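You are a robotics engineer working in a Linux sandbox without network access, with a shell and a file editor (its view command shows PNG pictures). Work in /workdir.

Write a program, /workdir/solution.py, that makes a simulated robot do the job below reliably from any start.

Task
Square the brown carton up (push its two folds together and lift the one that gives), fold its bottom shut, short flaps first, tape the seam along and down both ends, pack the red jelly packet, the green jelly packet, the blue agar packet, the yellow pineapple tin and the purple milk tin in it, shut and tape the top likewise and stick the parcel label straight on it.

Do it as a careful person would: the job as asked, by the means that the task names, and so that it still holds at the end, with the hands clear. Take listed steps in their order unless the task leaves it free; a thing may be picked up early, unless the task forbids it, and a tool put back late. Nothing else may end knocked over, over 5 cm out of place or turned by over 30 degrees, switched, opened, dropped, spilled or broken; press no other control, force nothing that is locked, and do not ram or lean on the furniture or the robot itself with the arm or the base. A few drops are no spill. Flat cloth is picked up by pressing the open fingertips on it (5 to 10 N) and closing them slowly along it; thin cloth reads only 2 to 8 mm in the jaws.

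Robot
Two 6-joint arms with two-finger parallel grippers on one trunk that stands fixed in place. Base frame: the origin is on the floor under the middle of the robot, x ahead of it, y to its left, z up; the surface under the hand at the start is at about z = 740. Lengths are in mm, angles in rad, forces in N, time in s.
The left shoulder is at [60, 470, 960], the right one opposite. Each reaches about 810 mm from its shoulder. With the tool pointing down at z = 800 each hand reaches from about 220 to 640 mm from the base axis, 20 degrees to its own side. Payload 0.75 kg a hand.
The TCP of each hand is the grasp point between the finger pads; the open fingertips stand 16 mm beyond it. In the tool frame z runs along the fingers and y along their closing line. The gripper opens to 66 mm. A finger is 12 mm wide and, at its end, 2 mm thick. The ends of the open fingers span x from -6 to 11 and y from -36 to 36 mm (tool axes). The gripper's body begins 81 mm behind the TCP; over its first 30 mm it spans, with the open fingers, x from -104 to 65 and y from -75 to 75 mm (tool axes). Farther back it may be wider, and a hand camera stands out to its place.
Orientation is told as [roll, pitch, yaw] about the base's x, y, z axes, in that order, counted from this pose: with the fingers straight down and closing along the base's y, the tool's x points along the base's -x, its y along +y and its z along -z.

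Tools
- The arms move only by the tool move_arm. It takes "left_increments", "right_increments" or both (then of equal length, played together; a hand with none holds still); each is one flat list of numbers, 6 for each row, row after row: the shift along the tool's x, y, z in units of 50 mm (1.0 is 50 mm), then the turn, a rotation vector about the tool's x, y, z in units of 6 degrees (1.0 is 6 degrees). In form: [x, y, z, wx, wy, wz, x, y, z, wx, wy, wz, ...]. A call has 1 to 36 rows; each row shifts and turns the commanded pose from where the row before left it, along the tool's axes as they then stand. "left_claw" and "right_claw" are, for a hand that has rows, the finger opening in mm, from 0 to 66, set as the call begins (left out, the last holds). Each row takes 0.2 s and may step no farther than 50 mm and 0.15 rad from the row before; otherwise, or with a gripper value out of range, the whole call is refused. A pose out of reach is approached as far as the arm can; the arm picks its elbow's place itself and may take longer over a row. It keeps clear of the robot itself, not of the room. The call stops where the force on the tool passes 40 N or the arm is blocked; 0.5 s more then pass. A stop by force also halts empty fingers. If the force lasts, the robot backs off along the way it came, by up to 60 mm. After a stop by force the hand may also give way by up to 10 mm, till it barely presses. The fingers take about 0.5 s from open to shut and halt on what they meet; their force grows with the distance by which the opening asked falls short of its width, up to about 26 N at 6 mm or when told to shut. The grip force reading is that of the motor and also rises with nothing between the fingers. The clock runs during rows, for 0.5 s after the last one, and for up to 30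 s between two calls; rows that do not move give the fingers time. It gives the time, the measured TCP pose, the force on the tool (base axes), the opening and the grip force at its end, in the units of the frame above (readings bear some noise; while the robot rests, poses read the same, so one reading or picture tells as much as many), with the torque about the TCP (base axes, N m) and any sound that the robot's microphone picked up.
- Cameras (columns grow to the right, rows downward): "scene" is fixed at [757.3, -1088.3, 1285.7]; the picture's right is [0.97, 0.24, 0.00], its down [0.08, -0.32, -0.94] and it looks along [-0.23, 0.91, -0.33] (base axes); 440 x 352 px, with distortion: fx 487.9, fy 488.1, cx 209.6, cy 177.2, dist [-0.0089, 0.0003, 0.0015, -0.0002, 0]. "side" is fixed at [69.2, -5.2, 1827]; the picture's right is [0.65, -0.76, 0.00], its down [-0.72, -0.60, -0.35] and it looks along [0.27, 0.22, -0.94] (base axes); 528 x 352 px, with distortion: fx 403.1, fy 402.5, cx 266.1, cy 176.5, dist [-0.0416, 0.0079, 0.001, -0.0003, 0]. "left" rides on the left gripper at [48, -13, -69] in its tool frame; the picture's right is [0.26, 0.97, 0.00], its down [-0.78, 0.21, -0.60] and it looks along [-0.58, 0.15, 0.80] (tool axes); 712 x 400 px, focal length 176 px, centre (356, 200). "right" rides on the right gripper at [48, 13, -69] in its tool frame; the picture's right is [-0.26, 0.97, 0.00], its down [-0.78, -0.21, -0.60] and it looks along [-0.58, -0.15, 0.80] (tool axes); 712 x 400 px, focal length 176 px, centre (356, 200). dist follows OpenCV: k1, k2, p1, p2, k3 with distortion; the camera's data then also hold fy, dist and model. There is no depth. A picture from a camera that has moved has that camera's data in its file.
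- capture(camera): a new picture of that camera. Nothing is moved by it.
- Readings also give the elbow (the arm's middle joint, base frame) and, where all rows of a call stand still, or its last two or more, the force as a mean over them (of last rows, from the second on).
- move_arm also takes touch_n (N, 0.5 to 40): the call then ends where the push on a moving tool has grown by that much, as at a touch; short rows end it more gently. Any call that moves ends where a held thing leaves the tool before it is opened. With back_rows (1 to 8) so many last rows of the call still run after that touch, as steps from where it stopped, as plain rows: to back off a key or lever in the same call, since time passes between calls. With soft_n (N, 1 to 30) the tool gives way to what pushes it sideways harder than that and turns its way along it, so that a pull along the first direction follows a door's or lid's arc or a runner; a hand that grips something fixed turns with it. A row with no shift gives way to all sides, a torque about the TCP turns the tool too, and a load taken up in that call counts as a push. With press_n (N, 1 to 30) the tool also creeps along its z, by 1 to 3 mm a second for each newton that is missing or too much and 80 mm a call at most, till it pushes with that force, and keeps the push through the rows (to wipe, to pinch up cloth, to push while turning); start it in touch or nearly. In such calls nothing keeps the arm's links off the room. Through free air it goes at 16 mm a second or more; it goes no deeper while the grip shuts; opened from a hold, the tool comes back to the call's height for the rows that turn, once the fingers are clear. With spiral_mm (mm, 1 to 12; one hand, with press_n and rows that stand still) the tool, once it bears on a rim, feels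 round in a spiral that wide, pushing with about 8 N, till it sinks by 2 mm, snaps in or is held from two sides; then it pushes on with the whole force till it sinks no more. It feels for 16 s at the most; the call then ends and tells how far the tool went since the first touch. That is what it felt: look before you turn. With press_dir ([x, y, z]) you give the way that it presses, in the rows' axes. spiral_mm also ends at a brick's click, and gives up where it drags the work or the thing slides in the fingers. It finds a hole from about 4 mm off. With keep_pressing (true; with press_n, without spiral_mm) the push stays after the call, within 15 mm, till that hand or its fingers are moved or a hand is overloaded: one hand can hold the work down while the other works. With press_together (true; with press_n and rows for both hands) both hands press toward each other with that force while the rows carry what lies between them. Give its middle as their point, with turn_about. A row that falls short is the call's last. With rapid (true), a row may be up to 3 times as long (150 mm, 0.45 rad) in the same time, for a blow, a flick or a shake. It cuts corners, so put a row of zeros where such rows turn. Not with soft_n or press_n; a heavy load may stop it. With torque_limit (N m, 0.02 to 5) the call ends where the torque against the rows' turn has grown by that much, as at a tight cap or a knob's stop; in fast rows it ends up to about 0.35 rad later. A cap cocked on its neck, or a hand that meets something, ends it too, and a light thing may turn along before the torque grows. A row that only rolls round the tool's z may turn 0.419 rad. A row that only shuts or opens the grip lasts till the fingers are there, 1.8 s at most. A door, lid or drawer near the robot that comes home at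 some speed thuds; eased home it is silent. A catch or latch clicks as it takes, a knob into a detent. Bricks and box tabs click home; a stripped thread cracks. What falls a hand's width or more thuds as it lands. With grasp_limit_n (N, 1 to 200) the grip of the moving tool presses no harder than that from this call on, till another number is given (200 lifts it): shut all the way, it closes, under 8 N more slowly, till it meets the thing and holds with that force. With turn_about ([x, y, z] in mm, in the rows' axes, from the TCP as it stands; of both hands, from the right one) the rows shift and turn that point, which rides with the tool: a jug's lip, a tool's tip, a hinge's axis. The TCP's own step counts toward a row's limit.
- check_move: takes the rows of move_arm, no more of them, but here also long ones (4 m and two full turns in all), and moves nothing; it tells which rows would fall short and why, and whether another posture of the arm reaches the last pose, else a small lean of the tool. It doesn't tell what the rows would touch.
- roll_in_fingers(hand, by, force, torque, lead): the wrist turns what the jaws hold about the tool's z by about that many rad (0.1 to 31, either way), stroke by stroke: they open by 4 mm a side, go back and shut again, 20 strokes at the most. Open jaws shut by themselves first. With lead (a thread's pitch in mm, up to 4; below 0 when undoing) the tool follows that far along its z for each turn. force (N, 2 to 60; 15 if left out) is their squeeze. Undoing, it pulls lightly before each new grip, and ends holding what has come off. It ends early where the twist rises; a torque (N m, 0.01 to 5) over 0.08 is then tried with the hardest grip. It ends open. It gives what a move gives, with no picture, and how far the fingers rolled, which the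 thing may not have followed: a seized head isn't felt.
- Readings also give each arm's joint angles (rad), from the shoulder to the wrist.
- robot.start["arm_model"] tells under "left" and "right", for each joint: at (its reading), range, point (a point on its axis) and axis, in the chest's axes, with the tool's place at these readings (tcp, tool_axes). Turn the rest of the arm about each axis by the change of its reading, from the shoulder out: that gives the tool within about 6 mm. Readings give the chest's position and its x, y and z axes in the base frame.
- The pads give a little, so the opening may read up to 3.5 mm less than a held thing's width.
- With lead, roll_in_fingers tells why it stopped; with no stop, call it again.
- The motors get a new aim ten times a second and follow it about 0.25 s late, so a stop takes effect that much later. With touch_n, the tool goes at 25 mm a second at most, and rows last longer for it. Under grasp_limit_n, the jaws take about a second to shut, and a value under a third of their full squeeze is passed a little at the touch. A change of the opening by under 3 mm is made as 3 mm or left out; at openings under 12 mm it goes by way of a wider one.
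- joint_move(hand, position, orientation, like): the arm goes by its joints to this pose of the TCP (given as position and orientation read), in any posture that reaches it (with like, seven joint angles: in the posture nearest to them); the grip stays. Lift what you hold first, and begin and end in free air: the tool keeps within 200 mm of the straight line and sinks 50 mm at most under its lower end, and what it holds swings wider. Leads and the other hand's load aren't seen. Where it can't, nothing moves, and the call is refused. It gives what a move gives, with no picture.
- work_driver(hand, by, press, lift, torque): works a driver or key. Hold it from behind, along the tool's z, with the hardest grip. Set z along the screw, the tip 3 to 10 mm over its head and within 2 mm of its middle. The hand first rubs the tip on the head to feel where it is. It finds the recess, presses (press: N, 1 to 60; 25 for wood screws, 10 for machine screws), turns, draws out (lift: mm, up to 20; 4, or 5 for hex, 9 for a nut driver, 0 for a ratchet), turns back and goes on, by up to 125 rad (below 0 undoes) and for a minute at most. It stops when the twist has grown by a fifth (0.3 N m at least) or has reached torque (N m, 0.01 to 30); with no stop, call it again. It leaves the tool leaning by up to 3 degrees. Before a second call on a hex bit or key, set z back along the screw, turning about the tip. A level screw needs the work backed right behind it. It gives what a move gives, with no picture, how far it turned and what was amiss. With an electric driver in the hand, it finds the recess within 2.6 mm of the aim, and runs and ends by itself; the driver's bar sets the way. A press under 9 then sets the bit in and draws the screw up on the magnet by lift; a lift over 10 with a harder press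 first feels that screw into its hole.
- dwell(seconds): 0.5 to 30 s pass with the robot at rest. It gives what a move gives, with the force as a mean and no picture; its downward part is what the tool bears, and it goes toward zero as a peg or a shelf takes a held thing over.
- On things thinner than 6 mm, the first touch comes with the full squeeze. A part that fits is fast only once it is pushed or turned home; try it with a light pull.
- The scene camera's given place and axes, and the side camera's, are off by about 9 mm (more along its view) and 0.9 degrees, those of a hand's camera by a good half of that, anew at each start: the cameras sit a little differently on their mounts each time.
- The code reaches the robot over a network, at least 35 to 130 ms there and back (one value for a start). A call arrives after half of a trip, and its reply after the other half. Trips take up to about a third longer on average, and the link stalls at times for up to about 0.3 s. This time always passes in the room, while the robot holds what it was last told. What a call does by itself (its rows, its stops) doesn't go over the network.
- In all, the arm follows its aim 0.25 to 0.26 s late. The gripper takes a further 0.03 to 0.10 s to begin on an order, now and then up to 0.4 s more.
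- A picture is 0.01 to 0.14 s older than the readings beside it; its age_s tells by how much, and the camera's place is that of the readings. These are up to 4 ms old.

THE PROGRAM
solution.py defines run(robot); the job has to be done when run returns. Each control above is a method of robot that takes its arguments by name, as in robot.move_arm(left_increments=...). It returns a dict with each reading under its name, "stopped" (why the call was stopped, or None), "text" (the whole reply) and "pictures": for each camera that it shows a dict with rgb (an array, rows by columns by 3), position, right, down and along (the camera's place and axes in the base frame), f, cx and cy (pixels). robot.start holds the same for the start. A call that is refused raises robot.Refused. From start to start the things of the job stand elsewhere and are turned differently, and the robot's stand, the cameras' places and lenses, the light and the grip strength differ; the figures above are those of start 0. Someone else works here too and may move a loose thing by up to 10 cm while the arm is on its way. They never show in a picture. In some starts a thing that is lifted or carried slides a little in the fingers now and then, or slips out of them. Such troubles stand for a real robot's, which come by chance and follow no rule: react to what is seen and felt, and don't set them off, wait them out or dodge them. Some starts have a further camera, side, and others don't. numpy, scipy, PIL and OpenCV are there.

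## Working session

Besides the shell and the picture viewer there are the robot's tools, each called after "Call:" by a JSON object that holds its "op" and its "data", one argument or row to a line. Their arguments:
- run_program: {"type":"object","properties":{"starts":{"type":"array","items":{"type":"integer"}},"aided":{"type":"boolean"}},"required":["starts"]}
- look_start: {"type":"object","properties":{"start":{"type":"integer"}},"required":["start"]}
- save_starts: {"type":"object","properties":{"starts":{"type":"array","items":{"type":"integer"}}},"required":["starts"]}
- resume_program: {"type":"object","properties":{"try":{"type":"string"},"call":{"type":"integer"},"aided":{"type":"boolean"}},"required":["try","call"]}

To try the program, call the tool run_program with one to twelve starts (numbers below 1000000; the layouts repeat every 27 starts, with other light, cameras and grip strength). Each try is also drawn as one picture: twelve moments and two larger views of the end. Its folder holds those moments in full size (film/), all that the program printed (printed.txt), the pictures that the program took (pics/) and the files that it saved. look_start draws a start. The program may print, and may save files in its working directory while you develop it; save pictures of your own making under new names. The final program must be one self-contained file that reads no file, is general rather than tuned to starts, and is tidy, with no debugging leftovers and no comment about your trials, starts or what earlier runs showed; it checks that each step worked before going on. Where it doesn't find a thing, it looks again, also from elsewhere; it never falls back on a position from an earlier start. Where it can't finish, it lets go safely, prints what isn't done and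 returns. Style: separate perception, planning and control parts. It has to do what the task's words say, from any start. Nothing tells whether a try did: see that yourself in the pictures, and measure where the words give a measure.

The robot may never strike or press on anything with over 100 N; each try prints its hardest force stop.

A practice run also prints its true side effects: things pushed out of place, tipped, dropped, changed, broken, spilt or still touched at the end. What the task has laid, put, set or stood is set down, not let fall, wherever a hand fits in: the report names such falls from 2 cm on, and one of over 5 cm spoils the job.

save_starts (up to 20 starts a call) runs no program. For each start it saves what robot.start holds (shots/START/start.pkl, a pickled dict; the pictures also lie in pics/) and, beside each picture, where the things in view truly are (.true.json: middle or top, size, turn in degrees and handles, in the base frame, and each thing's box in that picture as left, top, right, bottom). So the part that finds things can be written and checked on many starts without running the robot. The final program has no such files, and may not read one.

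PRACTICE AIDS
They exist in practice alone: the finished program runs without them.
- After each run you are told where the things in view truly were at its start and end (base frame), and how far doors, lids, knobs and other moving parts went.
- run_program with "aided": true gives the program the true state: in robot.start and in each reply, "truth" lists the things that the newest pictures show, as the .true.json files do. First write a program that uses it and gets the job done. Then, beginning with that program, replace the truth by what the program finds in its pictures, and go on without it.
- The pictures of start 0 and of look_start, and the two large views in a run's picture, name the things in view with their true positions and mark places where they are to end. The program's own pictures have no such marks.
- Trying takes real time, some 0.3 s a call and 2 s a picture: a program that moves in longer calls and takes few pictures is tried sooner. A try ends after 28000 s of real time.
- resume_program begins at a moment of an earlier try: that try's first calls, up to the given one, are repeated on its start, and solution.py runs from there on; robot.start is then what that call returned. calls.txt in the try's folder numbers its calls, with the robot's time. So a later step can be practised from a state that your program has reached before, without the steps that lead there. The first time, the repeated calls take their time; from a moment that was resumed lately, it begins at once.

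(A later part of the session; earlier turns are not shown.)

```bash
cd /workdir && cat prog/2_plan.py
```

```text
# ======================================================================================
# Planning
# ======================================================================================

# ---- From tool poses to rows of joint angles -------------------------------------------

@dataclass(frozen=True)
class Way:
    """A tool pose to go to, with the push to be exerted there (base axes)."""
    p: np.ndarray
    R: np.ndarray
    push: np.ndarray = field(default_factory=ZERO.copy)
    wrist_up: bool = False
    by_joints: bool = False


@dataclass(frozen=True)
class Row:
    q: np.ndarray
    push: np.ndarray

    def toward(self, other, share):
        return Row(self.q + (other.q - self.q) * share, self.push + (other.push - self.push) * share)


def solve(hand, p, R, wrist_up):
    q = inverse(hand, p, R, wrist_up)
    if q is None:
        raise Unreachable(f'the {hand} hand cannot reach {np.round(p).tolist()}')
    return q


def leg(hand, start, way):
    """The row for each share of the leg from start to way: straight, or by the joints."""
    end = Row(solve(hand, way.p, way.R, way.wrist_up), way.push)
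    if way.by_joints or way.wrist_up != (start.q[4] < 0):
        return lambda share: start.toward(end, share)
    first = forward(hand, start.q)
    spin = rotvec(first.R.T @ way.R)

    def row(share):
        p, R = first.p + (way.p - first.p) * share, first.R @ turn(spin * share)
        return replace(start.toward(end, share), q=solve(hand, p, R, way.wrist_up))
    return row


def pieces(hand, a, b, step, spin):
    """Into how many rows the stretch between two rows has to be cut."""
    pa, pb = forward(hand, a.q), forward(hand, b.q)
    return max(np.linalg.norm(pb.p - pa.p) / step, np.abs(b.q - a.q).max() / 0.2,
               np.linalg.norm(rotvec(pa.R.T @ pb.R)) / (spin * DEG), 1e-3)


def plan_rows(starts, ways, step, spin):
    """Cut the hands' ways into rows; the n-th ways of both hands are reached together."""
    ways = {hand: w if isinstance(w, list) else [w] for hand, w in ways.items()}
    rows = [starts]
    for n in range(max(map(len, ways.values()))):
        legs = {hand: leg(hand, rows[-1][hand], w[min(n, len(w) - 1)]) for hand, w in ways.items()}
        count = int(np.ceil(max(pieces(hand, rows[-1][hand], legs[hand](1), step, spin)
                                for hand in ways)))
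        for k in range(1, count + 1):
            last, new = rows[-1], {hand: legs[hand](k / count) for hand in ways}
            if any(np.abs(new[hand].q - last[hand].q).max() > 2.5 for hand in ways):
                raise Unreachable('a wrist would have to turn past its stop')
            cuts = int(np.ceil(max(pieces(hand, last[hand], new[hand], step, spin)
                                   for hand in ways) / 1.15))
            rows += [{hand: last[hand].toward(new[hand], c / cuts) for hand in ways}
                     for c in range(1, cuts + 1)]
    return rows[1:]


# ---- Ways that many steps share --------------------------------------------------------

def reaching(point, R, contact=(0, 0, TIP), push=ZERO, **options):
    """The way that brings a point of the tool (the fingertips, unless told) to a point."""
    return Way(point - R @ vec(*contact), R, push, **options)


def raised(way, by):
    return replace(way, p=way.p + Z * by, push=ZERO)


def drawn_back(way, by):
    return replace(way, p=way.p - way.R[:, 2] * by, push=ZERO)


def both(steps):
    """A list of {hand: way} as {hand: list of ways}."""
    return {hand: [step[hand] for step in steps] for hand in steps[0]}


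def firsts(ways):
    return {hand: series[0] for hand, series in ways.items()}


def within_reach(hand, way):
    q = inverse(hand, way.p, way.R, way.wrist_up)
    return q is not None and q[2] > 0.75


def passable(hand, ways):
    """Whether the arm can follow these ways, from the first one on."""
    try:
        plan_rows({hand: Row(solve(hand, ways[0].p, ways[0].R, False), ZERO)}, {hand: ways[1:]}, 10, 6)
    except Unreachable:
        return False
    return all(within_reach(hand, way) for way in ways)


def highest(hand, way, height):
    """The way raised to a height over the table, or as near to that as the arm reaches."""
    for rise in np.arange(TABLE + height - way.p[2], 0, -10):
        if within_reach(hand, raised(way, rise)):
            return raised(way, rise)
    return raised(way, 0)


def getting_clear(hand, way, height):
    """Back along the fingers, as far as the arm reaches, and then up."""
    back = next((w for w in (drawn_back(way, by) for by in (50, 25)) if within_reach(hand, w)), raised(way, 0))
    return [back, highest(hand, back, height)]


def over_the_top(hand, start, end, height):
    """Up, across by the joints and down again."""
    return [highest(hand, start, height), replace(highest(hand, end, height), by_joints=True), end]


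def at_joints(hand, q):
    """A way by the joints; q is given for the right arm and mirrored for the left."""
    posture = forward(hand, for_hand(hand, q))
    return Way(posture.p, posture.R, by_joints=True)


SURVEY = [vec(*q) for q in (
    (0.30, 0.05, 1.75, 0.00, 1.10, 0.10), (0.55, 0.11, 1.87, 0.18, 0.55, -0.43),
    (0.72, -0.09, 2.05, 0.79, 0.33, 0.36), (0.93, 0.12, 1.62, -0.14, 1.31, 1.07),
    (0.01, 0.64, 1.18, 1.06, 1.71, 1.90), (-0.14, 0.52, 1.46, 0.87, 1.63, -0.25),
    (-0.18, 0.58, 1.51, 0.98, 1.69, -1.77), (0.11, 0.52, 1.38, 0.47, 1.76, -2.81),
    (-0.01, -0.09, 2.47, 1.90, 0.55, -2.54), (0.76, 0.35, 1.36, -0.10, 1.14, -2.52),
    (0.35, 0.20, 1.55, 0.00, 1.20, -0.20))]

REST = vec(0.25, -0.15, 1.75, 0.0, 1.25, 0.0)
LOOKOUTS = [REST + vec(swing, lean, -0.9 * lean, 0, 0.42 - 1.45 * lean, 0)
            for swing, leans in ((0.4, (0, 0.2, 0.4)), (-0.1, (0.4, 0.2, 0))) for lean in leans]
GLANCES = ((0, 0, 0), (70, 0, 50), (-70, 0, 50), (0, 80, 50), (0, -80, 50), (0, 0, 110))


def glance(point, R, ahead, number):
    """Looking at a point that lies ahead (tool axes); later glances come from other places."""
    return reaching(point, R, vec(*ahead) + GLANCES[number % len(GLANCES)])


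# ---- The tape gun on the table ---------------------------------------------------------

GUN_WEIGHT, GUN_MIDDLE = 4.0, vec(56, 10, 37)
PAD, PAD_HEIGHT = vec(0, 0, 9), 24.0
END_GRIP, TAPE_GRIP = 90.0, 60.0
GUN_TILT = USUAL_HOLD.tilt


def gun_park(goods):
    """A place for the gun beyond whatever stands on the right."""
    return Spot(485, min(-430, min(spot.y for spot in goods) - 135), 0)


def gun_return(home):
    """The gun's own place, or a finger's width off it where the box has come to stand close by."""
    return replace(home, y=home.y - np.clip(home.y + 215, 0, 15))


def gun_held(spot, flipped, grip, rise=0.0, pitch=0.0, nearer=0.0, pad=PAD_HEIGHT):
    """The fingers on the handle, so far from the gun's middle, which is raised about its roller.

    pitch leans the fingers toward the roller; nearer draws the gun along toward the robot.
    """
    s, lever = -1 if flipped else 1, GUN_END + grip
    u = s * (GUN_END - lever * cos(rise) + pad * sin(rise)) - nearer
    return reaching(spot.at(u, 0, lever * sin(rise) + pad * cos(rise)), aim(spot.yaw, s * pitch), PAD)


def to_handle(spot, flipped, grip):
    """Down well clear of the gun's side plate, then along the handle."""
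    clear = gun_held(spot, flipped, max(grip, 74))
    return [raised(clear, 45), clear, gun_held(spot, flipped, grip)]


def for_the_wrist(spot):
    """The spot, turned by as little as it takes to keep the right wrist off its stops."""
    outward = heading(spot.at() - SHOULDER['right'])
    return replace(spot, yaw=outward + np.clip(wrap(spot.yaw - outward), -160, 160))


def gun_raising(spot, flipped):
    """The gun swings in the fingers till it nearly stands on its roller."""
    nearer = -30 * max(0, cos(spot.yaw)) if flipped else max(0, (spot.x - 400) * cos(spot.yaw))
    return [gun_held(spot, flipped, END_GRIP, 65 * k, 15 * k, nearer * k) for k in (0.2, 0.4, 0.6, 0.8, 1)]


def gun_lifting(way):
    """Off the table, and round till the hand faces ahead."""
    return [raised(way, 55), Way(way.p + 55 * Z, aim(0, 15), by_joints=True)]


def gun_laying(spot, flipped, slid=0.0):
    """The reverse of raising: the roller touches down first and is drawn to its place."""
    nearer = 25 if flipped else max(-25, spot.x - 415)
    return [gun_held(spot, flipped, END_GRIP + slid, rise, 35 * rise / 65, nearer * share, 2 * GUN_AXIS - PAD_HEIGHT)
            for rise, share in ((65, 1), (55, 0.95), (42, 0.9), (28, 0.85), (14, 0.7), (5, 0), (-0.4, 0))]


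def gun_taking(spot, slid=0.0):
    """The flipped gun swings to its working angle, and from there on turns with the hand."""
    return [gun_held(spot, True, TAPE_GRIP + slid, rise, min(0, 90 - GUN_TILT - rise), -rise / 4)
            for rise in (0, 12, 25, 37, 45, 65)]


def gun_tipping(R, p, room):
    """Onto the handle of a gun that stands on its roll, over toward a place with room, and off it again."""
    handle, foot = p - 70 * R[:, 0], p + R @ vec(*HUB, 0) - ROLL_RADIUS * Z
    sides = sorted((R[:, 2], -R[:, 2]), key=lambda side: side @ (foot - room.at()))
    for tilt, side, quarter in product((0, 25, -25), sides, (90, -90)):
        pivot, hand = foot + 25 * side, aim(heading(side) + quarter, tilt)
        leans = (about(np.cross(Z, side), angle) for angle in (0, 13, 26, 39, 52))
        ways = [reaching(pivot + lean @ (handle - pivot), lean @ hand, PAD) for lean in leans]
        ways = [drawn_back(ways[0], 70), *ways, drawn_back(ways[-1], 50)]
        if passable('right', ways):
            return ways
    raise Unreachable('the tape gun stands out of reach')


def gun_upright(spot):
    return reaching(spot.at(-90, 0, 270), aim(spot.yaw, GUN_TILT), PAD)


# ---- Squaring the carton and standing it up --------------------------------------------

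CORNER, FLANK, FINGER_WIDTH = vec(-6, 0, TIP), vec(-6, 0, TIP - 12), 12.0
POKES = ((17, 46), (24, 40), (12, 50))
STOOD_UP, WORK = Spot(393, 0, -90), Spot(405, 0, -48)


def free_stretch(goods):
    """The y of the nearest goods on the right and on the left of the carton."""
    ys = [spot.y for spot in goods]
    return max([-500] + [y for y in ys if y < -100]), min([400] + [y for y in ys if y > 0])


def squaring_place(goods):
    """Where both arms reach the flat carton's folds and both hands clear the goods."""
    right, left = free_stretch(goods)
    return Spot(430, np.clip((right + 410 + left - 266) / 2, -70, 120), -90)


def tube_place(goods, label):
    return Spot(465, np.clip(min(free_stretch(goods)[1] - 280, label.y - 350), -95, 0), -90)


def pressing_flat(spot, height, push=ZERO):
    """The fingertips on top of the flat carton."""
    return {hand: reaching(spot.at(u, -35, height), aim(spot.yaw + 90 - s * 90, 24), push=push)
            for (hand, s), u in zip(SIDES, (-50, 190))}


def dragging(start, end):
    steps = []
    for share in (0.02, 0.25, 0.5, 0.75, 1):
        now, ahead = (pressing_flat(start.toward(end, k), 10) for k in (share, share + 0.01))
        steps.append({hand: replace(way, push=1.5 * unit(ahead[hand].p - way.p) - 4 * Z) for hand, way in now.items()})
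    return both(steps)


def squeezing(a, b, tilts, squeeze, apart=0.0, down=(0, 0), contacts=(CORNER, CORNER)):
    """The left fingertips at a and the right ones at b, pushing toward each other."""
    line = unit(b - a)
    return {hand: reaching(point - s * apart * unit(line * (1, 1, 0)), aim(heading(s * line), tilt), contact,
                           s * squeeze * line - weight * Z)
            for (hand, s), point, tilt, weight, contact in zip(SIDES, (a, b), tilts, down, contacts)}


def flat_folds(spot, poke, squeeze, lifted=0.0, apart=0.0, down=0.0):
    """The flat carton between the hands; it gives most easily when poked between its layers.

    poke holds the tilts that bring the fingers' corners to that height as they stand on the table.
    """
    left, right = (FINGER_WIDTH * sin(tilt) for tilt in poke)
    a = spot.at(-LENGTH / 2, 0, left + 5 * lifted)
    b = spot.at(LENGTH / 2 + WIDTH - 10 * lifted ** 2, 0, right + 85 * lifted)
    return squeezing(a, b, (poke[0] + 12 * lifted, poke[1] - 14 * lifted), squeeze, apart, (down, down))


def open_folds(spot, shear, tipped, squeeze, apart=0.0, down=0.0):
    """The opened carton between the hands, tipped up about its lower right crease."""
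    crease, rise = spot.at(LENGTH / 2, 0, BOARD + min(3, tipped)), shear - tipped
    tilts = max(17 + min(18, tipped), rise - 40), 8 + 0.4 * tipped
    skin = BOARD * sin(rise) * spot.U
    a = crease + LENGTH * (Z * sin(tipped) - spot.U * cos(tipped)) - skin
    b = crease + WIDTH * (Z * sin(rise) + spot.U * cos(rise)) + skin
    a[2] = max(a[2], TABLE + FINGER_WIDTH * sin(tilts[0]))
    b += spot.U * (TIP - FLANK[2]) * max(0, sin(tilts[1] + rise - 90))
    return squeezing(a, b, tilts, squeeze, apart, (down, 0), (CORNER, FLANK))


def pushing_open(spot, shear):
    """The right fold is pushed up along its arc, as far as the left hand leaves room."""
    return both([open_folds(spot, angle, 0, 3, down=1) for angle in np.linspace(shear, max(shear, 66), 4)])


def overbending(start, end, shear):
    """Card springs back, so it is bent as far past square as it goes."""
    states = ((max(78, shear + 8), 10, 5), (max(94, shear + 16), 28, 5), (115, 42, 5), (135, 50, 6), (135, 50, 13))
    return both([open_folds(start.toward(end, min(1, n / 3)), *state) for n, state in enumerate(states)])


def letting_out(spot):
    states = ((125, 40, 4), (108, 25, 3), (95, 14, 2), (85, 6, 1), (80, 6, 0, 20))
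    return both([open_folds(spot, *state) for state in states])


def pinch(spot, middle, tumble=90.0, tilt=24.0, beyond=0.0):
    """Both hands on the short flaps, or so far beyond; at tumble 0 these point at the robot, at 90 up."""
    up = about(spot.U, -tumble) @ -spot.V
    return {hand: Way(spot.at(-s * (LENGTH + BOARD) / 2, 0, middle) + (SHORT_HINGE + 60 + beyond) * up,
                      aim(spot.yaw + 90, tilt)) for hand, s in SIDES}


def to_lying_flaps(tube):
    """From the robot's side onto the short flaps of the lying carton."""
    high, near, there = (pinch(spot, HALF_WIDTH, 0, tilt) for spot, tilt in
                         ((tube.shifted(v=-50), 30), (tube, 55), (tube, 65)))
    return [{hand: raised(drawn_back(high[hand], 15), 140) for hand in HANDS},
            {hand: drawn_back(near[hand], 45) for hand in HANDS},
            {hand: drawn_back(there[hand], 25) for hand in HANDS}, there]


def tumbling(start, end):
    return both([pinch(start.toward(end, a / 90), STANDING * sin(a) + HALF_WIDTH * cos(a) + 14 - a / 15, a, 65 - a)
                 for a in range(0, 91, 10)])


def carrying(start, end, middle):
    return both([pinch(start.toward(end, share), middle + 10) for share in (0, 0.25, 0.5, 0.75, 1)])


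def in_corners(spot, height, inset, spread=0.0):
    """Closed fingers inside two opposite corners of the open box, pushing outward."""
    return {hand: reaching(spot.at(-s * (LENGTH / 2 - inset - 3), s * (WIDTH / 2 - inset), height),
< truncated lines 350-366 >
... Flaps -----------------------------------------------------------------------------

@dataclass(frozen=True)
class Box:
    """The opened carton: the left hand has the short flap at -u and the long flap at +v."""
    spot: Spot
    middle: float

    @property
    def top(self):
        return self.middle + LONG_HINGE + BOARD / 2

    def tips(self, u, v, over, azimuth, tilt, down=0.0):
        """The fingertips so far over the shut box's top."""
        return reaching(self.spot.at(u, v, self.top + over), aim(azimuth, tilt), push=-down * Z)

    def on_flap(self, hand, long, angle, radius, R, force=0.0, face=1):
        """The fingertips on a flap's outer (1) or inner (-1) face."""
        s = dict(SIDES)[hand]
        out, side, hinge = (s * self.spot.V, WIDTH, LONG_HINGE) if long else (-s * self.spot.U, LENGTH, SHORT_HINGE)
        normal = face * (out * cos(angle) + Z * sin(angle))
        point = (self.spot.at(height=self.middle + hinge - 1) + out * (side + BOARD) / 2
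                 + radius * (Z * cos(angle) - out * sin(angle)) + 6.5 * normal)
        return reaching(point, R, push=-force * normal)

    def straddling(self, states):
        """Both hands, closing along the box; a state is u, v, height over the top, tilt and push inward."""
        return both([{hand: replace(self.tips(-s * u, v, over, self.spot.yaw + 90, tilt), push=s * force * self.spot.U)
                      for hand, s in SIDES} for u, v, over, tilt, force in states])


OVER_SHORT_FLAP = ((156, 10, 87, 25, 0),)
SHORT_FLAP_IN = ((156, 22, 42, 18, 0), (135, 22, 39, 18, 3), (108, 22, 34, 18, 5.5), (98, 22, 24, 18, 5.5),
                 (100, 22, 7, 18, 3), (101, 22, -30, 18, 0), (103, 22, -30, 18, 0))
OFF_SHORT_FLAP = ((99, 22, 22, 18, 0), (120, 10, 92, 25, 0))


def folding_long(box, hand, start):
    """Closed fingers push a long flap from outside until it lies flat."""
    R = aim(-dict(SIDES)[hand] * 90, 45)
    return [box.on_flap(hand, True, angle, 56, R, np.interp(angle, (-60, 0, 12, 88), (0, 1.5, 3, 6)))
            for angle in range(start, 91, 15)]


def outside_long(box, hand, v, over):
    """Over a long flap's edge and down on its outer side."""
    s = dict(SIDES)[hand]
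    return [box.tips(-s * 20, s * v, 100, -s * 90, 45), box.tips(0, s * v, over, -s * 90, 45)]


def off_long(box, hand):
    s = dict(SIDES)[hand]
    return [box.tips(0, s * 30, 42, -s * 90, 45), box.tips(-s * 30, s * 60, 95, -s * 90, 45)]


def splaying(box, long):
    """From inside, the flaps are bent outward to make room for the hands."""
    def axes(hand):
        return aim(-60 if hand == 'left' else 70, 35) if long else aim(box.spot.yaw + 90, 22)
    steps = [{hand: box.on_flap(hand, long, angle, 55, axes(hand), 2 * (angle <= 0), -1) for hand in HANDS}
             for angle in (20, 0, -20, -40, -60, -80)]
    return both([{hand: raised(way, 45) for hand, way in steps[0].items()}] + steps
                + [{hand: raised(way, 85) for hand, way in steps[-2].items()}])


def on_short(box, hand, angle, radius):
    force = np.interp(angle, (-60, 0, 90), (0, 1.5, 2))
    return box.on_flap(hand, False, angle, radius, aim(-dict(SIDES)[hand] * 90, 50), force)


def folding_short(box):
    """The splayed short flaps of the full box are pushed in with closed fingers."""
    outside = [{hand: box.tips(-s * 192, 0, over, -s * 90, 50) for hand, s in SIDES} for over in (115, 14)]
    return both(outside + [{hand: on_short(box, hand, angle, min(62, 63 - angle / 6)) for hand in HANDS}
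                           for angle in (-65, -45, -30, -15, 0, 20, 40, 60, 80, 100, 114)])


def off_short(box):
    """The left hand eases its short flap; the right one leaves its own."""
    return {'left': on_short(box, 'left', 97, 40),
            'right': [box.tips(66, 0, 6, 90, 50), box.tips(80, 0, 66, 90, 50)]}


def bridging(box):
    """The right hand's open fingers come down on both short flaps."""
    return [box.tips(u, -35, over, box.spot.yaw + 90, 25)
            for u, over in ((27, 66), (19, 31), (13, 11), (2, -2), (0, -13))]


def to_far_long(box):
    return [box.tips(-75, 0, 16, -90, 50), box.tips(-110, 0, 96, -90, 50), *outside_long(box, 'left', 165, 20)]


def holding_far_long(box):
    """The left hand folds the far long flap, keeping to its own side, and holds it down."""
    ways = folding_long(replace(box, spot=box.spot.shifted(u=-33)), 'left', -60)
    return ways + [replace(ways[-1], push=-14 * Z)]


def off_bridge(box):
    """The right hand leans away from the left one as it rises."""
    return [box.tips(0, -44, 14, box.spot.yaw + 90, 34), box.tips(8, -95, 70, box.spot.yaw + 100, 40),
            outside_long(box, 'right', 165, 20)[0]]


# ---- Taping ----------------------------------------------------------------------------

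# The roller's way: u, v, height over the top, the gun's lean, push along u, push down.
OVER_FIRST_EDGE = ((-122, 0, -4, 5, 2, 0), (-122, 0, 28, 8, 1, 0), (-90, 0, 28, 8, 0.5, 0))
ONTO_SEAM = ((-90, 0, 12, 8, 0.5, 14),)
SEAM_START = ((-70, 0, 12, 8, 2.5, 13),)
ALONG_SEAM = ((0, 0, 12, 15, 2.5, 13), (96, 0, 12, 45, 2.5, 9))
DOWN_SECOND_END = ((100, 0, 13, 58, 3, 0), (138, 0, 13, 62, 3, 0), (138, 0, -11, 66, 1, 2), (121, 0, -13, 68, -8, 1),
                   (121, 0, -58, 68, -8, 2))
CUTTING = ((121, 0, -56, 34, -5, 0),)
OFF_SECOND_END = ((160, 0, -56, 40, 0, 0), (190, -100, 41, 20, 0, 0))


def to_first_end(box):
    places = ((-150, -140, 160 - box.top), (-150, -60, max(-57, 75 - box.top)), (-140, 0, -57))
    return [(*place, 0, 0, 0) for place in places]


def on_first_end(grip, number):
    """Onto the wall and up it. Too light a push lays no tape, and too hard a one pries weak fingers open."""
    push = np.interp(grip, (22, 30), (9, 10.5)) + (0, -0.8, 1)[number % 3]
    return ((-123, 0, -57, 0, 0, 0), (-121, -4, -57, -3, push, 0)), ((-121, -4, -6, 0, push, 0),)


def swing_after(given):
    """The farther the fingers have given to a push, the more the gun has swung in them."""
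    return np.clip(0.17 * given, 0, 5)


def rolling(box, hold, states):
    spot = box.spot
    return [reaching(spot.at(u, v, box.top + over), about(spot.V, lean) @ aim(spot.yaw + 90, hold.tilt), hold.roller,
                     along * spot.U - down * Z) for u, v, over, lean, along, down in states]


def landing(box):
    """The left hand's open fingers press both long flaps down, then lean out of the gun's way."""
    yaw = box.spot.yaw
    return [box.tips(30, 0, over, yaw + swivel, tilt, down) for over, swivel, tilt, down in (
        (85, -18, 28, 0), (46, -18, 28, 2), (8, -18, 28, 8), (7, -42, 35, 6), (7, -60, 50, 6), (5, -65, 55, 17))]


def making_way(box):
    yaw = box.spot.yaw
    return [box.tips(30, 0, 9, yaw - 65, 55), box.tips(30, 15, 51, yaw - 65, 55), box.tips(-10, 110, 91, yaw - 52, 55)]


def steadying(box):
    return [box.tips(-35, 0, over, box.spot.yaw - 27, 45, down) for over, down in ((61, 0), (16, 0), (5, 4), (3, 20))]


SHOWING_GUN = reaching(vec(400, -235, TABLE + 270), aim(75, GUN_TILT), PAD)


def fit_to_tape(hold):
    return abs(hold.tilt - USUAL_HOLD.tilt) < 7 and np.linalg.norm(hold.roller - USUAL_HOLD.roller) < 20


def gun_glance(number):
    return {'left': glance(SHOWING_GUN.p - 60 * Z, aim(-80, 55), (-30, 0, 250), number)}


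def end_glances(box, number):
    """Each camera on the end of the box that lies on its side."""
    return {hand: glance(box.spot.at(-s * 95, 0, box.top - 30), aim(azimuth, 32), (-20, 0, 175), number)
            for (hand, s), azimuth in zip(SIDES, (-65, 85))}


# ---- Turning the box over --------------------------------------------------------------

def by_corners(spot, middle, roll, pitch, apart=1.0, squeeze=0.0, spin=180.0):
    """Open fingers astride two opposite corners; the box is rolled about the line between them."""
    diagonal = HALF_LENGTH * spot.U - HALF_WIDTH * spot.V
    rolled = about(unit(diagonal), roll)
    ways = {}
    for hand, s in SIDES:
        inward = s * unit(spot.U - spot.V)
        R = rolled @ aim(heading(inward), 90 - pitch, -s * spin)
        point = spot.at(height=middle) + rolled @ (-s * diagonal + (33 - apart) * inward - 22 * Z)
        ways[hand] = reaching(point, R, push=s * squeeze * unit(diagonal))
    return ways


def to_corners(spot):
    """The wrists wind up beforehand, so that they can make the half turn."""
    return ([by_corners(spot, STANDING + 100, 0, 35, 70, spin=spin) for spin in (0, 60, 120, 180)]
            + [by_corners(spot, STANDING, 0, 35, apart) for apart in (45, 4)])


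def off_corners(spot):
    return [by_corners(spot, middle, 180, pitch, apart)
            for middle, pitch, apart in ((SITTING - 2, -35, 2), (SITTING + 13, -35, 50), (200, -45, 60))]


def shifting(box, end):
    """The box slides along the table between the hands, whichever way its flaps stand."""
    def step(share, apart, squeeze=0, rise=0):
        return by_corners(box.spot.toward(end, share), max(box.middle, 91) + rise, 0, 35, apart, squeeze, spin=0)
    return [step(0, 70, rise=80), step(0, 45), step(0, 4), *(step(k / 4, 1, 9) for k in range(5)),
            step(1, 4), step(1, 45), step(1, 70, rise=80)]


def turning_over(start, end):
    aloft = Spot(415, 5, -52)
    return both([by_corners(start, STANDING + 25, 0, 33, squeeze=12)]
                + [by_corners(aloft, 195, roll, 30 - roll / 3, squeeze=12) for roll in range(0, 181, 15)]
                + [by_corners(end, middle, 180, -35, squeeze=12) for middle in (140, 65)])


def turned_over(spot):
    return spot.shifted(yaw=-2 * np.arctan2(HALF_WIDTH, HALF_LENGTH) / DEG)


# ---- Packing ---------------------------------------------------------------------------

@dataclass(frozen=True)
class Cell:
    """A good's place in the box, and how the hand tilts along it and leans off its wall."""
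    u: float
    v: float
    tilt: float
    lean: float


CELLS = dict(zip(GOODS, (Cell(62, 33, 28, 19), Cell(62, -33, 28, -19), Cell(-66, -30, 8, -12),
                         Cell(-70, 32, 8, 19), Cell(-12, 15, 0, 15))))
CARRYING = 215.0


def nearer_hand(spot):
    return 'left' if spot.y > 0 else 'right'


@dataclass(frozen=True)
class Obstacle:
    """A block on the table that the hand has to keep out of."""
    spot: Spot
    length: float
    width: float
    height: float

    def distance(self, points):
        local = (points - self.spot.at(height=self.height / 2)) @ about(Z, self.spot.yaw)
        beyond = np.abs(local) - vec(self.length, self.width, self.height) / 2
        return (np.linalg.norm(np.maximum(beyond, 0), axis=1) + np.minimum(beyond.max(1), 0)).min()


PLATFORM = Obstacle(Spot(100, 0, 0), 200, 1200, 115)


def obstacles(goods, label, gun_spot, box):
    return [Obstacle(spot, good.length, good.width, good.height) for good, spot in goods.items()] + [
        PLATFORM,
        Obstacle(label, LABEL_LENGTH + 10, LABEL_WIDTH + 10, FEEDER + 5),
        Obstacle(label.shifted(u=25), 128, 130, FEEDER + 5),
        Obstacle(gun_spot.shifted(v=17), 2 * GUN_END, 130, 2 * GUN_AXIS),
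        Obstacle(box.spot, LENGTH + 120, WIDTH + 10, box.top + 65),
        Obstacle(box.spot, LENGTH + 10, WIDTH + 120, box.top + 65)]


def hand_points(gap):
    """Points on the outside of the fingers, the gripper's body and the camera (tool axes)."""
    fingers = [(x * np.interp(back, (-TIP, 81), (6, 22)),
                y * (gap / 2 + np.interp(back, (-TIP, 0, 20, 40, 81), (2, 8, 20, 28, 42))), -back)
               for back in np.arange(-TIP, 81, 6) for x in (-1, 1) for y in (-1, 1)]
    body = [(x, y, z) for x in (-30, 0, 30) for y in (-75, -40, 0, 40, 75) for z in (-81, -115, -150)]
    ends = [(x, y, z - back) for x, z in ((-104, -85), (65, -62)) for y in (-30, 0, 30) for back in (0, 35, 70)]
    return np.array(fingers + body + ends)


def opening_for(good):
    return good.width + 11


def grasps(good, spot):
    """Ways to take a good, each with how far it is from the plainest one."""
    tilt = CELLS[good].tilt
    if good.lid:
        usual = -80 if nearer_hand(spot) == 'left' else -20
        options = [(aim(usual + swivel, tilt), 0, abs(swivel) / 30) for swivel in (0, 20, -20, 40, -40, 60)]
    else:
        options = [(about(spot.U, lean) @ aim(spot.yaw + half_turn, tilt + more), back * cos(half_turn),
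                    abs(lean) / 12 + abs(more) / 10 + back / 20 + half_turn / 90)
                   for lean in (0, 10, -10, 20, -20) for more in (0, 10, -10) for back in (0, 10)
                   for half_turn in (0, 180)]
    return [(Way(spot.at(-back, 0, good.height - 1 + 12 * abs(R[2, 1])), R), oddness) for R, back, oddness in options]


def picking(good, spot, around):
    """The plainest grasp that leaves the hand room among the obstacles around."""
    hand, points = nearer_hand(spot), hand_points(opening_for(good))

    def merit(grasp):
        way, oddness = grasp
        swept = np.vstack([points @ way.R.T + drawn_back(way, by).p for by in (0, 28, 55)])
        return min([7] + [obstacle.distance(swept) for obstacle in around]) - oddness
    for way, _ in sorted(grasps(good, spot), key=merit, reverse=True):
        if passable(hand, [drawn_back(way, 85), way, *lifting(hand, way)]):
            return way
    raise Unreachable(f'the {good.name} lies out of reach')


def lifting(hand, way):
    """Straight off the table, then back along the fingers and up past the flaps."""
    return [raised(way, 30), *getting_clear(hand, raised(way, 30), CARRYING)]


def packing(box, good, middle):
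    """The way that sets a good into its cell; middle is the good's, in the tool's axes."""
    cell, spot = CELLS[good], box.spot
    height = FLOOR + good.height / 2 + good.width / 2 * sin(abs(cell.lean)) + 3
    return reaching(spot.at(cell.u, cell.v, height), about(spot.U, cell.lean) @ aim(spot.yaw, cell.tilt), middle)


# ---- The label -------------------------------------------------------------------------

LABEL_V, LABEL_BITE = -30.0, 12.0


def at_label(spot, u, height, tilt=70):
    """The left fingers, one above the other, pointing along the label."""
    return reaching(spot.at(u, 0, height), aim(spot.yaw, tilt, 90), wrist_up=True)


def peeling(label):
    end = LABEL_BITE - LABEL_LENGTH / 2
    return [at_label(label, end - back, FEEDER + up)
            for back, up in ((45, 22), (0, 2), (30, 12), (100, 42), (120, 102))]


def laying_label(box):
    """The drooping far end touches first; the hand then sinks and draws back."""
    line = box.spot.shifted(v=LABEL_V)
    return [at_label(line, u, box.top + over, tilt) for u, over, tilt in (
        (-26, 95, 70), (-26, 58, 70), (-32, 40, 68), (-40, 23, 65), (-44, 6, 62),
        (-44, 13, 62), (-80, 17, 62), (-130, 65, 62))]


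def ready_to_dab(box):
    return box.tips(120, -100, 165, 60, 20)


def dabbing(box, u):
    return [box.tips(u, LABEL_V + v, over, box.spot.yaw + 90, 20, down)
            for v in (-18, 18) for over, down in ((14, 0), (2, 7), (14, 0))]
```

```bash
cd /workdir && sed -n 348,368p prog/2_plan.py; cat prog/3_control.py
```

```text
    """Closed fingers inside two opposite corners of the open box, pushing outward."""
    return {hand: reaching(spot.at(-s * (LENGTH / 2 - inset - 3), s * (WIDTH / 2 - inset), height),
                           aim(spot.yaw + 48 - s * 45, 14, -s * 45), push=s * spread * unit(spot.V - spot.U))
            for hand, s in SIDES}


def sliding(start, end):
    return both([in_corners(start, 62, 32)] + [in_corners(start.toward(end, k / 4), 62, 13, 4) for k in range(5)]
                + [in_corners(end, 62, 30), in_corners(end, 130, 32)])


def box_glance(spot, top, number=0, afar=False):
    """Both cameras on the box, each from its own side; from afar they leave room to work at it."""
    azimuth, tilt, distance = (84, 42, 330) if afar else (72, 32, 200)
    return {hand: glance(spot.at(height=top - 40), aim(-s * azimuth, tilt), (-20, 0, distance), number)
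            for hand, s in SIDES}


# ---- Flaps -----------------------------------------------------------------------------

@dataclass(frozen=True)

# ======================================================================================
# Control
# ======================================================================================

JOINT_STIFFNESS = vec(75, 270, 200, 75, 150, 11) * 1000
MAX_ROWS = 36


class Stopped(Mishap):
    """The robot refused a move or ended it early."""


@dataclass
class Load:
    """What a hand carries, and the point at which it pushes (tool axes)."""
    weight: float = 0.0
    middle: np.ndarray = field(default_factory=ZERO.copy)
    contact: np.ndarray = field(default_factory=ZERO.copy)


class Arm:
    """Turns true joint angles and wanted pushes into commands for one soft arm."""

    def __init__(self, hand, calibration):
        self.hand = hand
        self.calibration = calibration
        self.load = Load()
        self.command = self.goal = self.drag = None

    def true_joints(self, reply):
        return read_joints(reply, self.hand) + self.calibration.joints(self.hand)

    def reset(self, reply):
        """After a stop the arm is told to stay where it is."""
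        self.goal, self.drag = Row(self.true_joints(reply), ZERO), np.zeros(6)
        self.command = self.command_for(self.goal)

    def lead(self, posture, q):
        """How far the command has to lie ahead to make up for sag and friction."""
        upper, fore = np.sin(q[1] + ELBOW_OFFSET), np.sin(q[1] + q[2])
        along = posture.axes @ np.cross(Z, posture.R[:, 2])
        across = posture.axes @ np.cross(Z, posture.R[:, 0])
        sag = vec(0, -17.3 * upper - 8.9 * fore - 3.4 * along[1], -6.9 * fore - 4.9 * along[2],
                  -6.8 * along[3] + 3.4 * across[3], -4.2 * along[4] + 2 * across[4], 0)
        friction = vec(2, 6.5 + 13 * abs(upper), 7 + 2 * along[2], 3.5, 3.5, 3.5)
        return (sag + friction * self.drag) / 1000

    def command_for(self, row):
        posture = forward(self.hand, row.q)
        lift = self.load.weight * Z
        torque = (np.cross(posture.R @ self.load.contact, row.push)
                  + np.cross(posture.R @ self.load.middle, lift))
        give = posture.jacobian(posture.p).T @ np.r_[row.push + lift, torque] / JOINT_STIFFNESS
        q = row.q - self.calibration.joints(self.hand) + self.lead(posture, row.q) + give
        aimed = forward(self.hand, q)
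        return aimed.p, aimed.R

    def advance(self, row):
        """The shift and turn, in the robot's units, that lead on to this row."""
        self.drag = np.clip(self.drag + (row.q - self.goal.q) / 0.004, -1, 1)
        (p0, R0), (p1, R1) = self.command, self.command_for(row)
        shift, spin = R0.T @ (p1 - p0), rotvec(R0.T @ R1)
        shift *= min(1, 49.5 / max(np.linalg.norm(shift), 1e-9))
        spin *= min(1, 0.148 / max(np.linalg.norm(spin), 1e-9))
        self.command, self.goal = (p0 + R0 @ shift, R0 @ turn(spin)), row
        return [*(shift / 50), *(spin / (6 * DEG))]


class Arms:
    """Both arms: plays planned ways and tells how they went."""

    def __init__(self, robot, calibration):
        self.robot = robot
        self.reply = robot.start
        self.arm = {hand: Arm(hand, calibration) for hand in HANDS}
        self.reset()

    def reset(self):
        for arm in self.arm.values():
            arm.reset(self.reply)

    def call(self, control, **arguments):
        try:
            self.reply = control(**arguments)
            reason = self.reply['stopped'] or next((key for key in self.reply if 'out of reach' in key), None)
        except self.robot.Refused as refusal:
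            reason = f'refused: {refusal}'
        if reason:
            self.reset()
            raise Stopped(reason)

    def pose(self, hand):
        return forward(hand, self.arm[hand].true_joints(self.reply))

    def goal(self, hand):
        row = self.arm[hand].goal
        posture = forward(hand, row.q)
        return Way(posture.p, posture.R, row.push, wrist_up=row.q[4] < 0)

    def gap(self, hand):
        return self.reply[hand + '_finger_gap']

    def grip(self, hand):
        return self.reply[hand + '_finger_force']

    def carry(self, hand, load=None):
        self.arm[hand].load = load or Load()

    def jump(self, hand, q):
        """A move by the joints, after which the commanded pose is known."""
        arm = self.arm[hand]
        arm.goal, arm.drag = Row(q, ZERO), np.zeros(6)
        p, R = arm.command = arm.command_for(arm.goal)
        like = np.insert(for_hand(hand, q), 2, 0.0)
        angles = Rotation.from_matrix(R @ DOWN).as_euler('xyz')
        self.call(self.robot.joint_move, hand=hand, position=p.tolist(), orientation=angles.tolist(),
                  like=like.tolist())

    def move(self, ways, step=25.0, spin=6.0, hold=0, claw=None, grip=None, touch=None):
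        """Play ways ({hand: way or list}) together.

        claw is one opening or {hand: opening}; grip limits the squeeze; a push of touch stops the move.
        """
        rows = plan_rows({hand: self.arm[hand].goal for hand in ways}, ways, step, spin)
        options = {name: force for name, force in (('grasp_limit_n', grip), ('touch_n', touch)) if force}
        if claw is not None:
            openings = claw if isinstance(claw, dict) else dict.fromkeys(ways, claw)
            options.update({hand + '_claw': float(gap) for hand, gap in openings.items()})
        rows += rows[-1:] * hold
        for first in range(0, len(rows), MAX_ROWS):
            for hand in ways:
                options[hand + '_increments'] = [float(x) for row in rows[first:first + MAX_ROWS]
                                                 for x in self.arm[hand].advance(row[hand])]
            self.call(self.robot.move_arm, **options)

    def travel(self, ways, height, claw=None):
        """Go to poses by way of a height over the table; a wrist that has to flip does so up there."""
        for hand, way in ways.items():
            if way.wrist_up != self.goal(hand).wrist_up:
                self.move({hand: highest(hand, self.goal(hand), height)})
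                above = highest(hand, way, height)
                self.jump(hand, solve(hand, above.p, above.R, above.wrist_up))
        self.move({hand: over_the_top(hand, self.goal(hand), way, height) for hand, way in ways.items()},
                  step=40, spin=8, hold=1, claw=claw)

    def rest(self, *hands):
        self.travel({hand: at_joints(hand, REST) for hand in hands}, 290)

    def stay(self, hands, rows, claw=None, grip=None):
        self.move({hand: self.goal(hand) for hand in hands}, hold=rows - 1, claw=claw, grip=grip)

    def shift(self, hand, by, **options):
        goal = self.goal(hand)
        self.move({hand: replace(goal, p=goal.p + by, push=ZERO)}, **options)

    def wait(self, seconds):
        self.call(self.robot.dwell, seconds=seconds)

    def view(self, hand):
        picture = self.robot.capture(camera=hand)['pictures'][hand]
        return View(hand, read_joints(self.reply, hand), self.gap(hand), picture, self.arm[hand].calibration)
```

```bash
cd /workdir && sed -n 1,380p prog/4_job.py
```

```text
# ======================================================================================
# The job
# ======================================================================================

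OPEN = 66
GENTLE, LIGHT, FIRM = 10, 12, 200
BUMP = 20
TRIES = 3
FLAT = 8
UPRIGHT, SPLAYED, AJAR, SHUT = (0,) * 4, (-45,) * 4, (55, 85, 55, 85), (90,) * 4


class Job:
    """The steps, each of which looks before it acts and checks what it did."""

    def __init__(self, robot):
        self.calibration = Calibration()
        self.arms = Arms(robot, self.calibration)
        self.carton = self.box = self.label = self.gun = self.gun_home = self.gun_place = self.hold = None
        self.shear, self.flaps, self.flipped, self.gun_astray = 2.0, UPRIGHT, False, False
        self.goods, self.views, self.set_down = {}, [], None

    def steps(self):
        return (('find the things', self.survey), ('lay the tape gun ready', self.park_gun),
                ('square the carton up', self.square), ('stand it up', self.stand_up),
                ('fold its bottom shut', self.fold_bottom), ('tape the bottom', self.tape),
                ('turn the box over', self.turn_box), ('pack the goods', self.fill),
                ('fold the top shut', self.fold_top), ('tape the top', self.tape),
                ('put the tape gun back', self.return_gun), ('stick the label on', self.stick_label))

    # ---- Trying and letting go ---------------------------------------------------------

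    def repeat(self, failure, act, done, tries=TRIES):
        """Call act(number) till done() tells that it has worked, and give what that told."""
        for number in range(tries):
            try:
                act(number)
            except Mishap:
                self.let_go()
            result = done()
            if result:
                return result
        raise Trouble(failure)

    def let_go(self):
        """Set down what a hand still holds, open both and lift them clear."""
        arms = self.arms
        for _ in range(TRIES):
            with suppress(Mishap):
                if self.set_down:
                    self.set_down()
                break
        self.set_down = None
        for hand in HANDS:
            arms.carry(hand)
        with suppress(Mishap):
            arms.stay(HANDS, 4, claw=OPEN)
        for hand in sorted(HANDS, key=lambda h: -arms.pose(h).p[2]):
            with suppress(Mishap):
                arms.move({hand: getting_clear(hand, arms.goal(hand), 260)}, step=15)
            with suppress(Mishap):
                arms.jump(hand, for_hand(hand, REST))

    # ---- Looking -----------------------------------------------------------------------

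    def look(self, ways, height=0):
        self.arms.travel(ways, height, claw=OPEN)
        self.views = [self.arms.view(hand) for hand in ways]
        return self.views

    def sweep(self, postures, height=0, hands=HANDS):
        """Pictures from the hands in a series of postures."""
        return [view for n, q in enumerate(postures)
                for view in self.look({hand: at_joints(hand, q) for hand in hands}, 0 if n else height)]

    def search(self, find, glances, height, tries=len(GLANCES)):
        """Look from one place after another till find(views) gives something."""
        for number in range(tries):
            with suppress(Mishap):
                found = find(self.look(glances(number), height))
                if found:
                    return found
        return None

    def follow_up(self, find, glances, spot, height):
        """Look at a thing from close by till it is seen where it was expected; None if it is lost."""
        for _ in range(TRIES):
            expected, spot = spot, self.search(lambda views: find(views, spot), lambda n: glances(spot, n), height)
            if not spot or spot.distance(expected) < 20:
                return spot
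        return None

    def close_in(self, sought, find, glances, spot, height):
        """Follow a thing up; if it is lost, sweep the table for it."""
        for _ in range(TRIES):
            found = self.follow_up(find, glances, spot, height)
            if found:
                return found
            spot = next(iter(sought.guess(self.sweep(LOOKOUTS, 290))), spot)
        raise Trouble(f'the {sought.name} is not to be found')

    def survey(self):
        def act(number):
            postures = [q + vec(-0.12 * number, 0, 0, 0, 0, 0) for q in SURVEY]
            for hand in HANDS:
                self.arms.jump(hand, for_hand(hand, postures[0]))
            views = self.sweep(postures)
            self.carton = calibrate(views, self.calibration)
            self.gun = likeliest(views, sought_gun(False))
            self.label = likeliest(views, sought_label())
            self.goods = {good: likeliest(views, sought_good(good), self.gun if good.kind == 'red' else None)
                          for good in GOODS}
            self.arms.rest(*HANDS)

        def likeliest(views, sought, avoid=None):
            return next(iter(sought.guess(views, avoid=avoid)), None)

        def done():
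            return all((self.carton, self.gun, self.label, *self.goods.values()))
        self.repeat('not all of them are to be seen', act, done)

    # ---- The tape gun on the table -----------------------------------------------------

    def see_gun(self):
        def find(views, spot):
            found = find_gun(views, spot, self.flipped)
            if found:
                self.flipped = found[1]
            return found and found[0]

        def glances(spot, number):
            handle = spot.at(95 if self.flipped else -75, 0, GUN_AXIS)
            return {'right': glance(handle, aim(spot.yaw, 0), (0, 0, 90), number)}
        found = not self.gun_astray and self.follow_up(find, glances, self.gun, 200)
        if found:
            self.gun = found
        else:
            self.seek_gun()

    def seek_gun(self):
        """Look for the gun from high up; one that stands on its roll is tipped onto its side."""
        self.gun_astray = True
        for swing in (0, 0.15, -0.2) * 2:
            with suppress(Mishap):
                postures = [q + vec(swing, 0, 0, 0, 0, 0) for q in LOOKOUTS]
                lie, pose = find_fallen_gun(self.sweep(postures, 290, ['right']))
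                if lie and lie.flat:
                    self.gun, self.flipped = Spot(*pose[1][:2], wrap(heading(pose[0][:, 1]) - 90)), lie.flipped
                    return
                if lie:
                    self.tip_gun_over(gun_tipping(*pose, self.gun_place or self.gun))
        raise Trouble('the tape gun cannot be found lying flat')

    def tip_gun_over(self, ways):
        arms = self.arms
        arms.travel({'right': ways[0]}, 290, claw=56)
        arms.move({'right': ways[1]}, step=5, touch=BUMP)
        arms.stay(['right'], 7, claw=0, grip=FIRM)
        arms.move({'right': ways[2:-1]}, step=10)
        arms.stay(['right'], 4, claw=56)
        arms.move({'right': ways[-1]}, step=12)

    def check_gun(self):
        if not 15 < self.arms.gap('right') < 27:
            raise Mishap('the fingers do not hold the tape gun')

    def gun_lies(self, flipped, spot, distance):
        return self.flipped == flipped and self.gun.distance(spot) < distance and abs(self.gun.yaw - spot.yaw) < 18

    def grasp_gun(self, spot, grip):
        """Take the handle lightly, so that the gun can swing in the fingers."""
        ways = to_handle(spot, self.flipped, grip)
        self.arms.travel({'right': ways[0]}, 290 if self.gun_astray else 0, claw=52)
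        self.arms.move({'right': ways[1:]}, step=10)
        self.gun_astray = True
        self.arms.stay(['right'], 9, claw=0, grip=LIGHT)
        self.check_gun()
        self.arms.carry('right', Load(GUN_WEIGHT / 3))

    def lower_gun(self, laying, spot, flipped, rescue=False):
        """Feel for the table with the roller, let the gun swing down and let go of it.

        laying(slid) gives the ways for a gun that has slid so far through the fingers.
        """
        arms, touch, slid = self.arms, raised(laying(0)[0], 7 if flipped else 0), 0
        self.check_gun()
        if rescue:
            arms.move({'left': getting_clear('left', arms.goal('left'), 290)}, step=15)
            arms.move({'right': over_the_top('right', arms.goal('right'), raised(touch, 105), 390)}, step=20)
        else:
            arms.move({'right': raised(touch, 50)}, step=20)
        try:
            arms.move({'right': touch}, step=5, touch=BUMP)
        except Stopped:
            self.check_gun()
            slid = np.clip((arms.pose('right').p[2] - touch.p[2]) / sin(65), 0, 85)
        arms.carry('right', Load(GUN_WEIGHT / 3))
        arms.move({'right': laying(slid)[1:]}, step=15, claw=0, grip=LIGHT)
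        self.check_gun()
        self.gun, self.flipped, self.set_down, self.gun_astray = spot, flipped, None, False
        arms.carry('right')
        arms.stay(['right'], 4, claw=55)
        arms.shift('right', Z * 60)

    def turn_gun_over(self, flipped, target):
        """Turn the gun end over end till it lies at target, flipped or not."""
        def act(number):
            spot, over = for_the_wrist(self.gun), not self.flipped
            lay_down = partial(self.lower_gun, partial(gun_laying, target, over), target, over)
            self.grasp_gun(spot, END_GRIP)
            raising = gun_raising(spot, self.flipped)
            arms.move({'right': raising}, step=15)
            arms.stay(['right'], 3, claw=0, grip=FIRM)
            arms.carry('right', Load(GUN_WEIGHT))
            self.set_down = partial(lay_down, rescue=True)
            arms.move({'right': gun_lifting(raising[-1])}, step=20)
            lay_down()

        def done():
            self.see_gun()
            return self.gun_lies(flipped, target, 28)
        arms = self.arms
        self.repeat('the tape gun cannot be turned over', act, done, 2 * TRIES)

    def ready_gun(self):
        self.see_gun()
        if not self.gun_lies(True, self.gun_place, 60):
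            self.turn_gun_over(True, self.gun_place)

    def park_gun(self):
        self.see_gun()
        self.gun_home, self.gun_place = self.gun, gun_park(self.goods.values())
        self.turn_gun_over(True, self.gun_place)
        self.arms.rest('right')

    def return_gun(self):
        self.arms.rest('left')
        self.see_gun()
        self.turn_gun_over(False, gun_return(self.gun_home))
        self.arms.rest('right')

    # ---- Setting the carton up ---------------------------------------------------------

    def see_lying(self):
        middle = self.carton.shifted(u=WIDTH / 2 * cos(self.shear))
        top = 40 + 0.8 * WIDTH * sin(self.shear)
        found = self.search(lambda views: find_lying(views, self.carton, self.shear),
                            lambda n: box_glance(middle, top, n), 260)
        if not found:
            raise Trouble('the carton is not to be found')
        self.carton, self.shear = found.spot, found.values[3]

    def bring_carton(self):
        """Drag the flat carton to where both arms reach its folds."""
        def act(number):
            arms.travel(pressing_flat(self.carton, 40), 160, claw=40)
            arms.move(pressing_flat(self.carton, 10, -4 * Z), step=8, hold=1)
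            arms.move(dragging(self.carton, place), step=10, spin=3)
            self.carton = place
            arms.move({hand: [replace(way, push=-2 * Z), raised(way, 40)]
                       for hand, way in pressing_flat(place, 10).items()}, step=12)

        def done():
            self.see_lying()
            return self.carton.distance(place) < 20 and abs(self.carton.yaw - place.yaw) < 8
        arms, place = self.arms, squaring_place(self.goods.values())
        if not done():
            self.repeat('the carton cannot be brought within reach', act, done, TRIES + 1)

    def corner(self, hand):
        posture = self.arms.pose(hand)
        return posture.p + posture.R @ CORNER

    def span(self):
        return np.linalg.norm(self.corner('left') - self.corner('right'))

    def take_folds(self, poke):
        """Fingertips jam when they slide on the table, so the left hand hovers as it closes up."""
        arms, upright = self.arms, (3, poke[1])
        for apart in (12, 19):
            beside = flat_folds(self.carton, upright, 0, apart=apart, down=1)
            arms.travel({hand: raised(way, 30) for hand, way in beside.items()}, 160, claw=56)
            arms.move(beside, step=8, hold=1)
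            if all(arms.pose(hand).p[2] < beside[hand].p[2] + 6 for hand in HANDS):
                break
        hover = arms.pose('left').p[2] - beside['left'].p[2] + 2.5
        stop = self.carton.local(self.corner('right'))[0]
        spot = self.carton.shifted(u=stop - LENGTH / 2 - WIDTH)
        pushing = flat_folds(spot, upright, 5)['left']
        arms.move({'left': [raised(beside['left'], hover + 1), replace(pushing, p=pushing.p + Z * hover)]},
                  step=5, hold=2)
        fold = spot.shifted(u=spot.local(self.corner('left'))[0] + LENGTH / 2)
        landed = flat_folds(fold, poke, 0, apart=2, down=1)['left']
        arms.move({'left': [raised(landed, hover + 2), landed]}, step=5, spin=4, hold=1)
        self.carton = spot.toward(fold, 0.5)
        arms.move(flat_folds(self.carton, poke, 8, down=1), hold=2)

    def break_open(self, poke):
        """Push the flat carton's folds together and lift the right one till it gives."""
        self.take_folds(poke)
        arms, spot = self.arms, self.carton
        near = self.carton = replace(spot, x=385)
        arms.move(both([flat_folds(spot.toward(near, k), poke, 8, k) for k in (0.1, 0.4, 0.7, 1)]), step=10, hold=1)
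        flat = self.span()
        for squeeze in range(11, 30, 2):
            arms.move(flat_folds(near, poke, squeeze, 1), hold=1)
            if self.span() < flat - 8:
                self.shear = 45
                return
        arms.move(both([flat_folds(near, poke, 7, k) for k in (1, 0.6, 0.3, 0)]), step=10)
        arms.move(flat_folds(near, poke, 0, apart=14), step=8)
        raise Mishap('the fold does not give')

    def take_open_folds(self):
        beside = open_folds(self.carton, self.shear, 0, 0, 12)
        self.arms.travel({hand: raised(way, 30) for hand, way in beside.items()}, 200, claw=56)
        self.arms.move(beside, step=8)

    def square(self):
        def act(number):
            if self.shear < FLAT:
                self.bring_carton()
            for hand in HANDS:
                arms.carry(hand, Load(contact=CORNER))
            if self.shear < FLAT:
                self.break_open(POKES[number % len(POKES)])
            else:
                self.take_open_folds()
            arms.move(pushing_open(self.carton, self.shear), step=7)
            arms.move(overbending(self.carton, place, self.shear), step=8, hold=3)
            arms.move(letting_out(place), step=8)
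            self.carton, self.shear = place, 80
            for hand in HANDS:
                arms.carry(hand)

        def done():
            self.see_lying()
            return self.shear > 55
        arms, place = self.arms, tube_place(self.goods.values(), self.label)
        self.repeat('the carton does not open', act, done, 2 * TRIES)

    def pinch_flaps(self):
        self.arms.stay(HANDS, 7, claw=0, grip=LIGHT)
        if min(map(self.arms.gap, HANDS)) < BOARD / 3:
            raise Mishap('the fingers missed a flap')

    def stand_up(self):
        def act(number):
            if number:
                self.see_lying()
                if self.shear < 55:
                    self.square()
            tube = self.carton.shifted(u=WIDTH / 2 * cos(self.shear))
            ways = to_lying_flaps(tube)
            arms.travel(ways[0], 260, claw=40)
            arms.move(both(ways[1:-1]))
            arms.move(ways[-1], step=10)
            self.pinch_flaps()
            arms.move(tumbling(tube, STOOD_UP), step=15)
            arms.move(pinch(STOOD_UP, STANDING - 2, tilt=-25), step=5)
            arms.stay(HANDS, 4, claw=20)
            self.box = Box(STOOD_UP, STANDING)
            self.carry_box()
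        arms, self.box = self.arms, Box(STOOD_UP, STANDING)
        self.repeat('the carton does not stand', act, lambda: self.sees_box(UPRIGHT))

    # ---- The opened box ----------------------------------------------------------------

    def sees_box(self, *looks, kind='card', hands=HANDS, afar=False):
        """Look for the box, its upper flaps at about one of these sets of angles; update its place and theirs."""
        box = self.box
        top = box.top + FLAP * max(0, cos(np.abs(looks[0]).min()))

        def glances(number):
            ways = box_glance(box.spot, top, number, afar)
            return {hand: ways[hand] for hand in hands}
        found = self.search(lambda views: find_box(views, box.spot, box.middle, looks, kind), glances, top + 45)
        if found:
```

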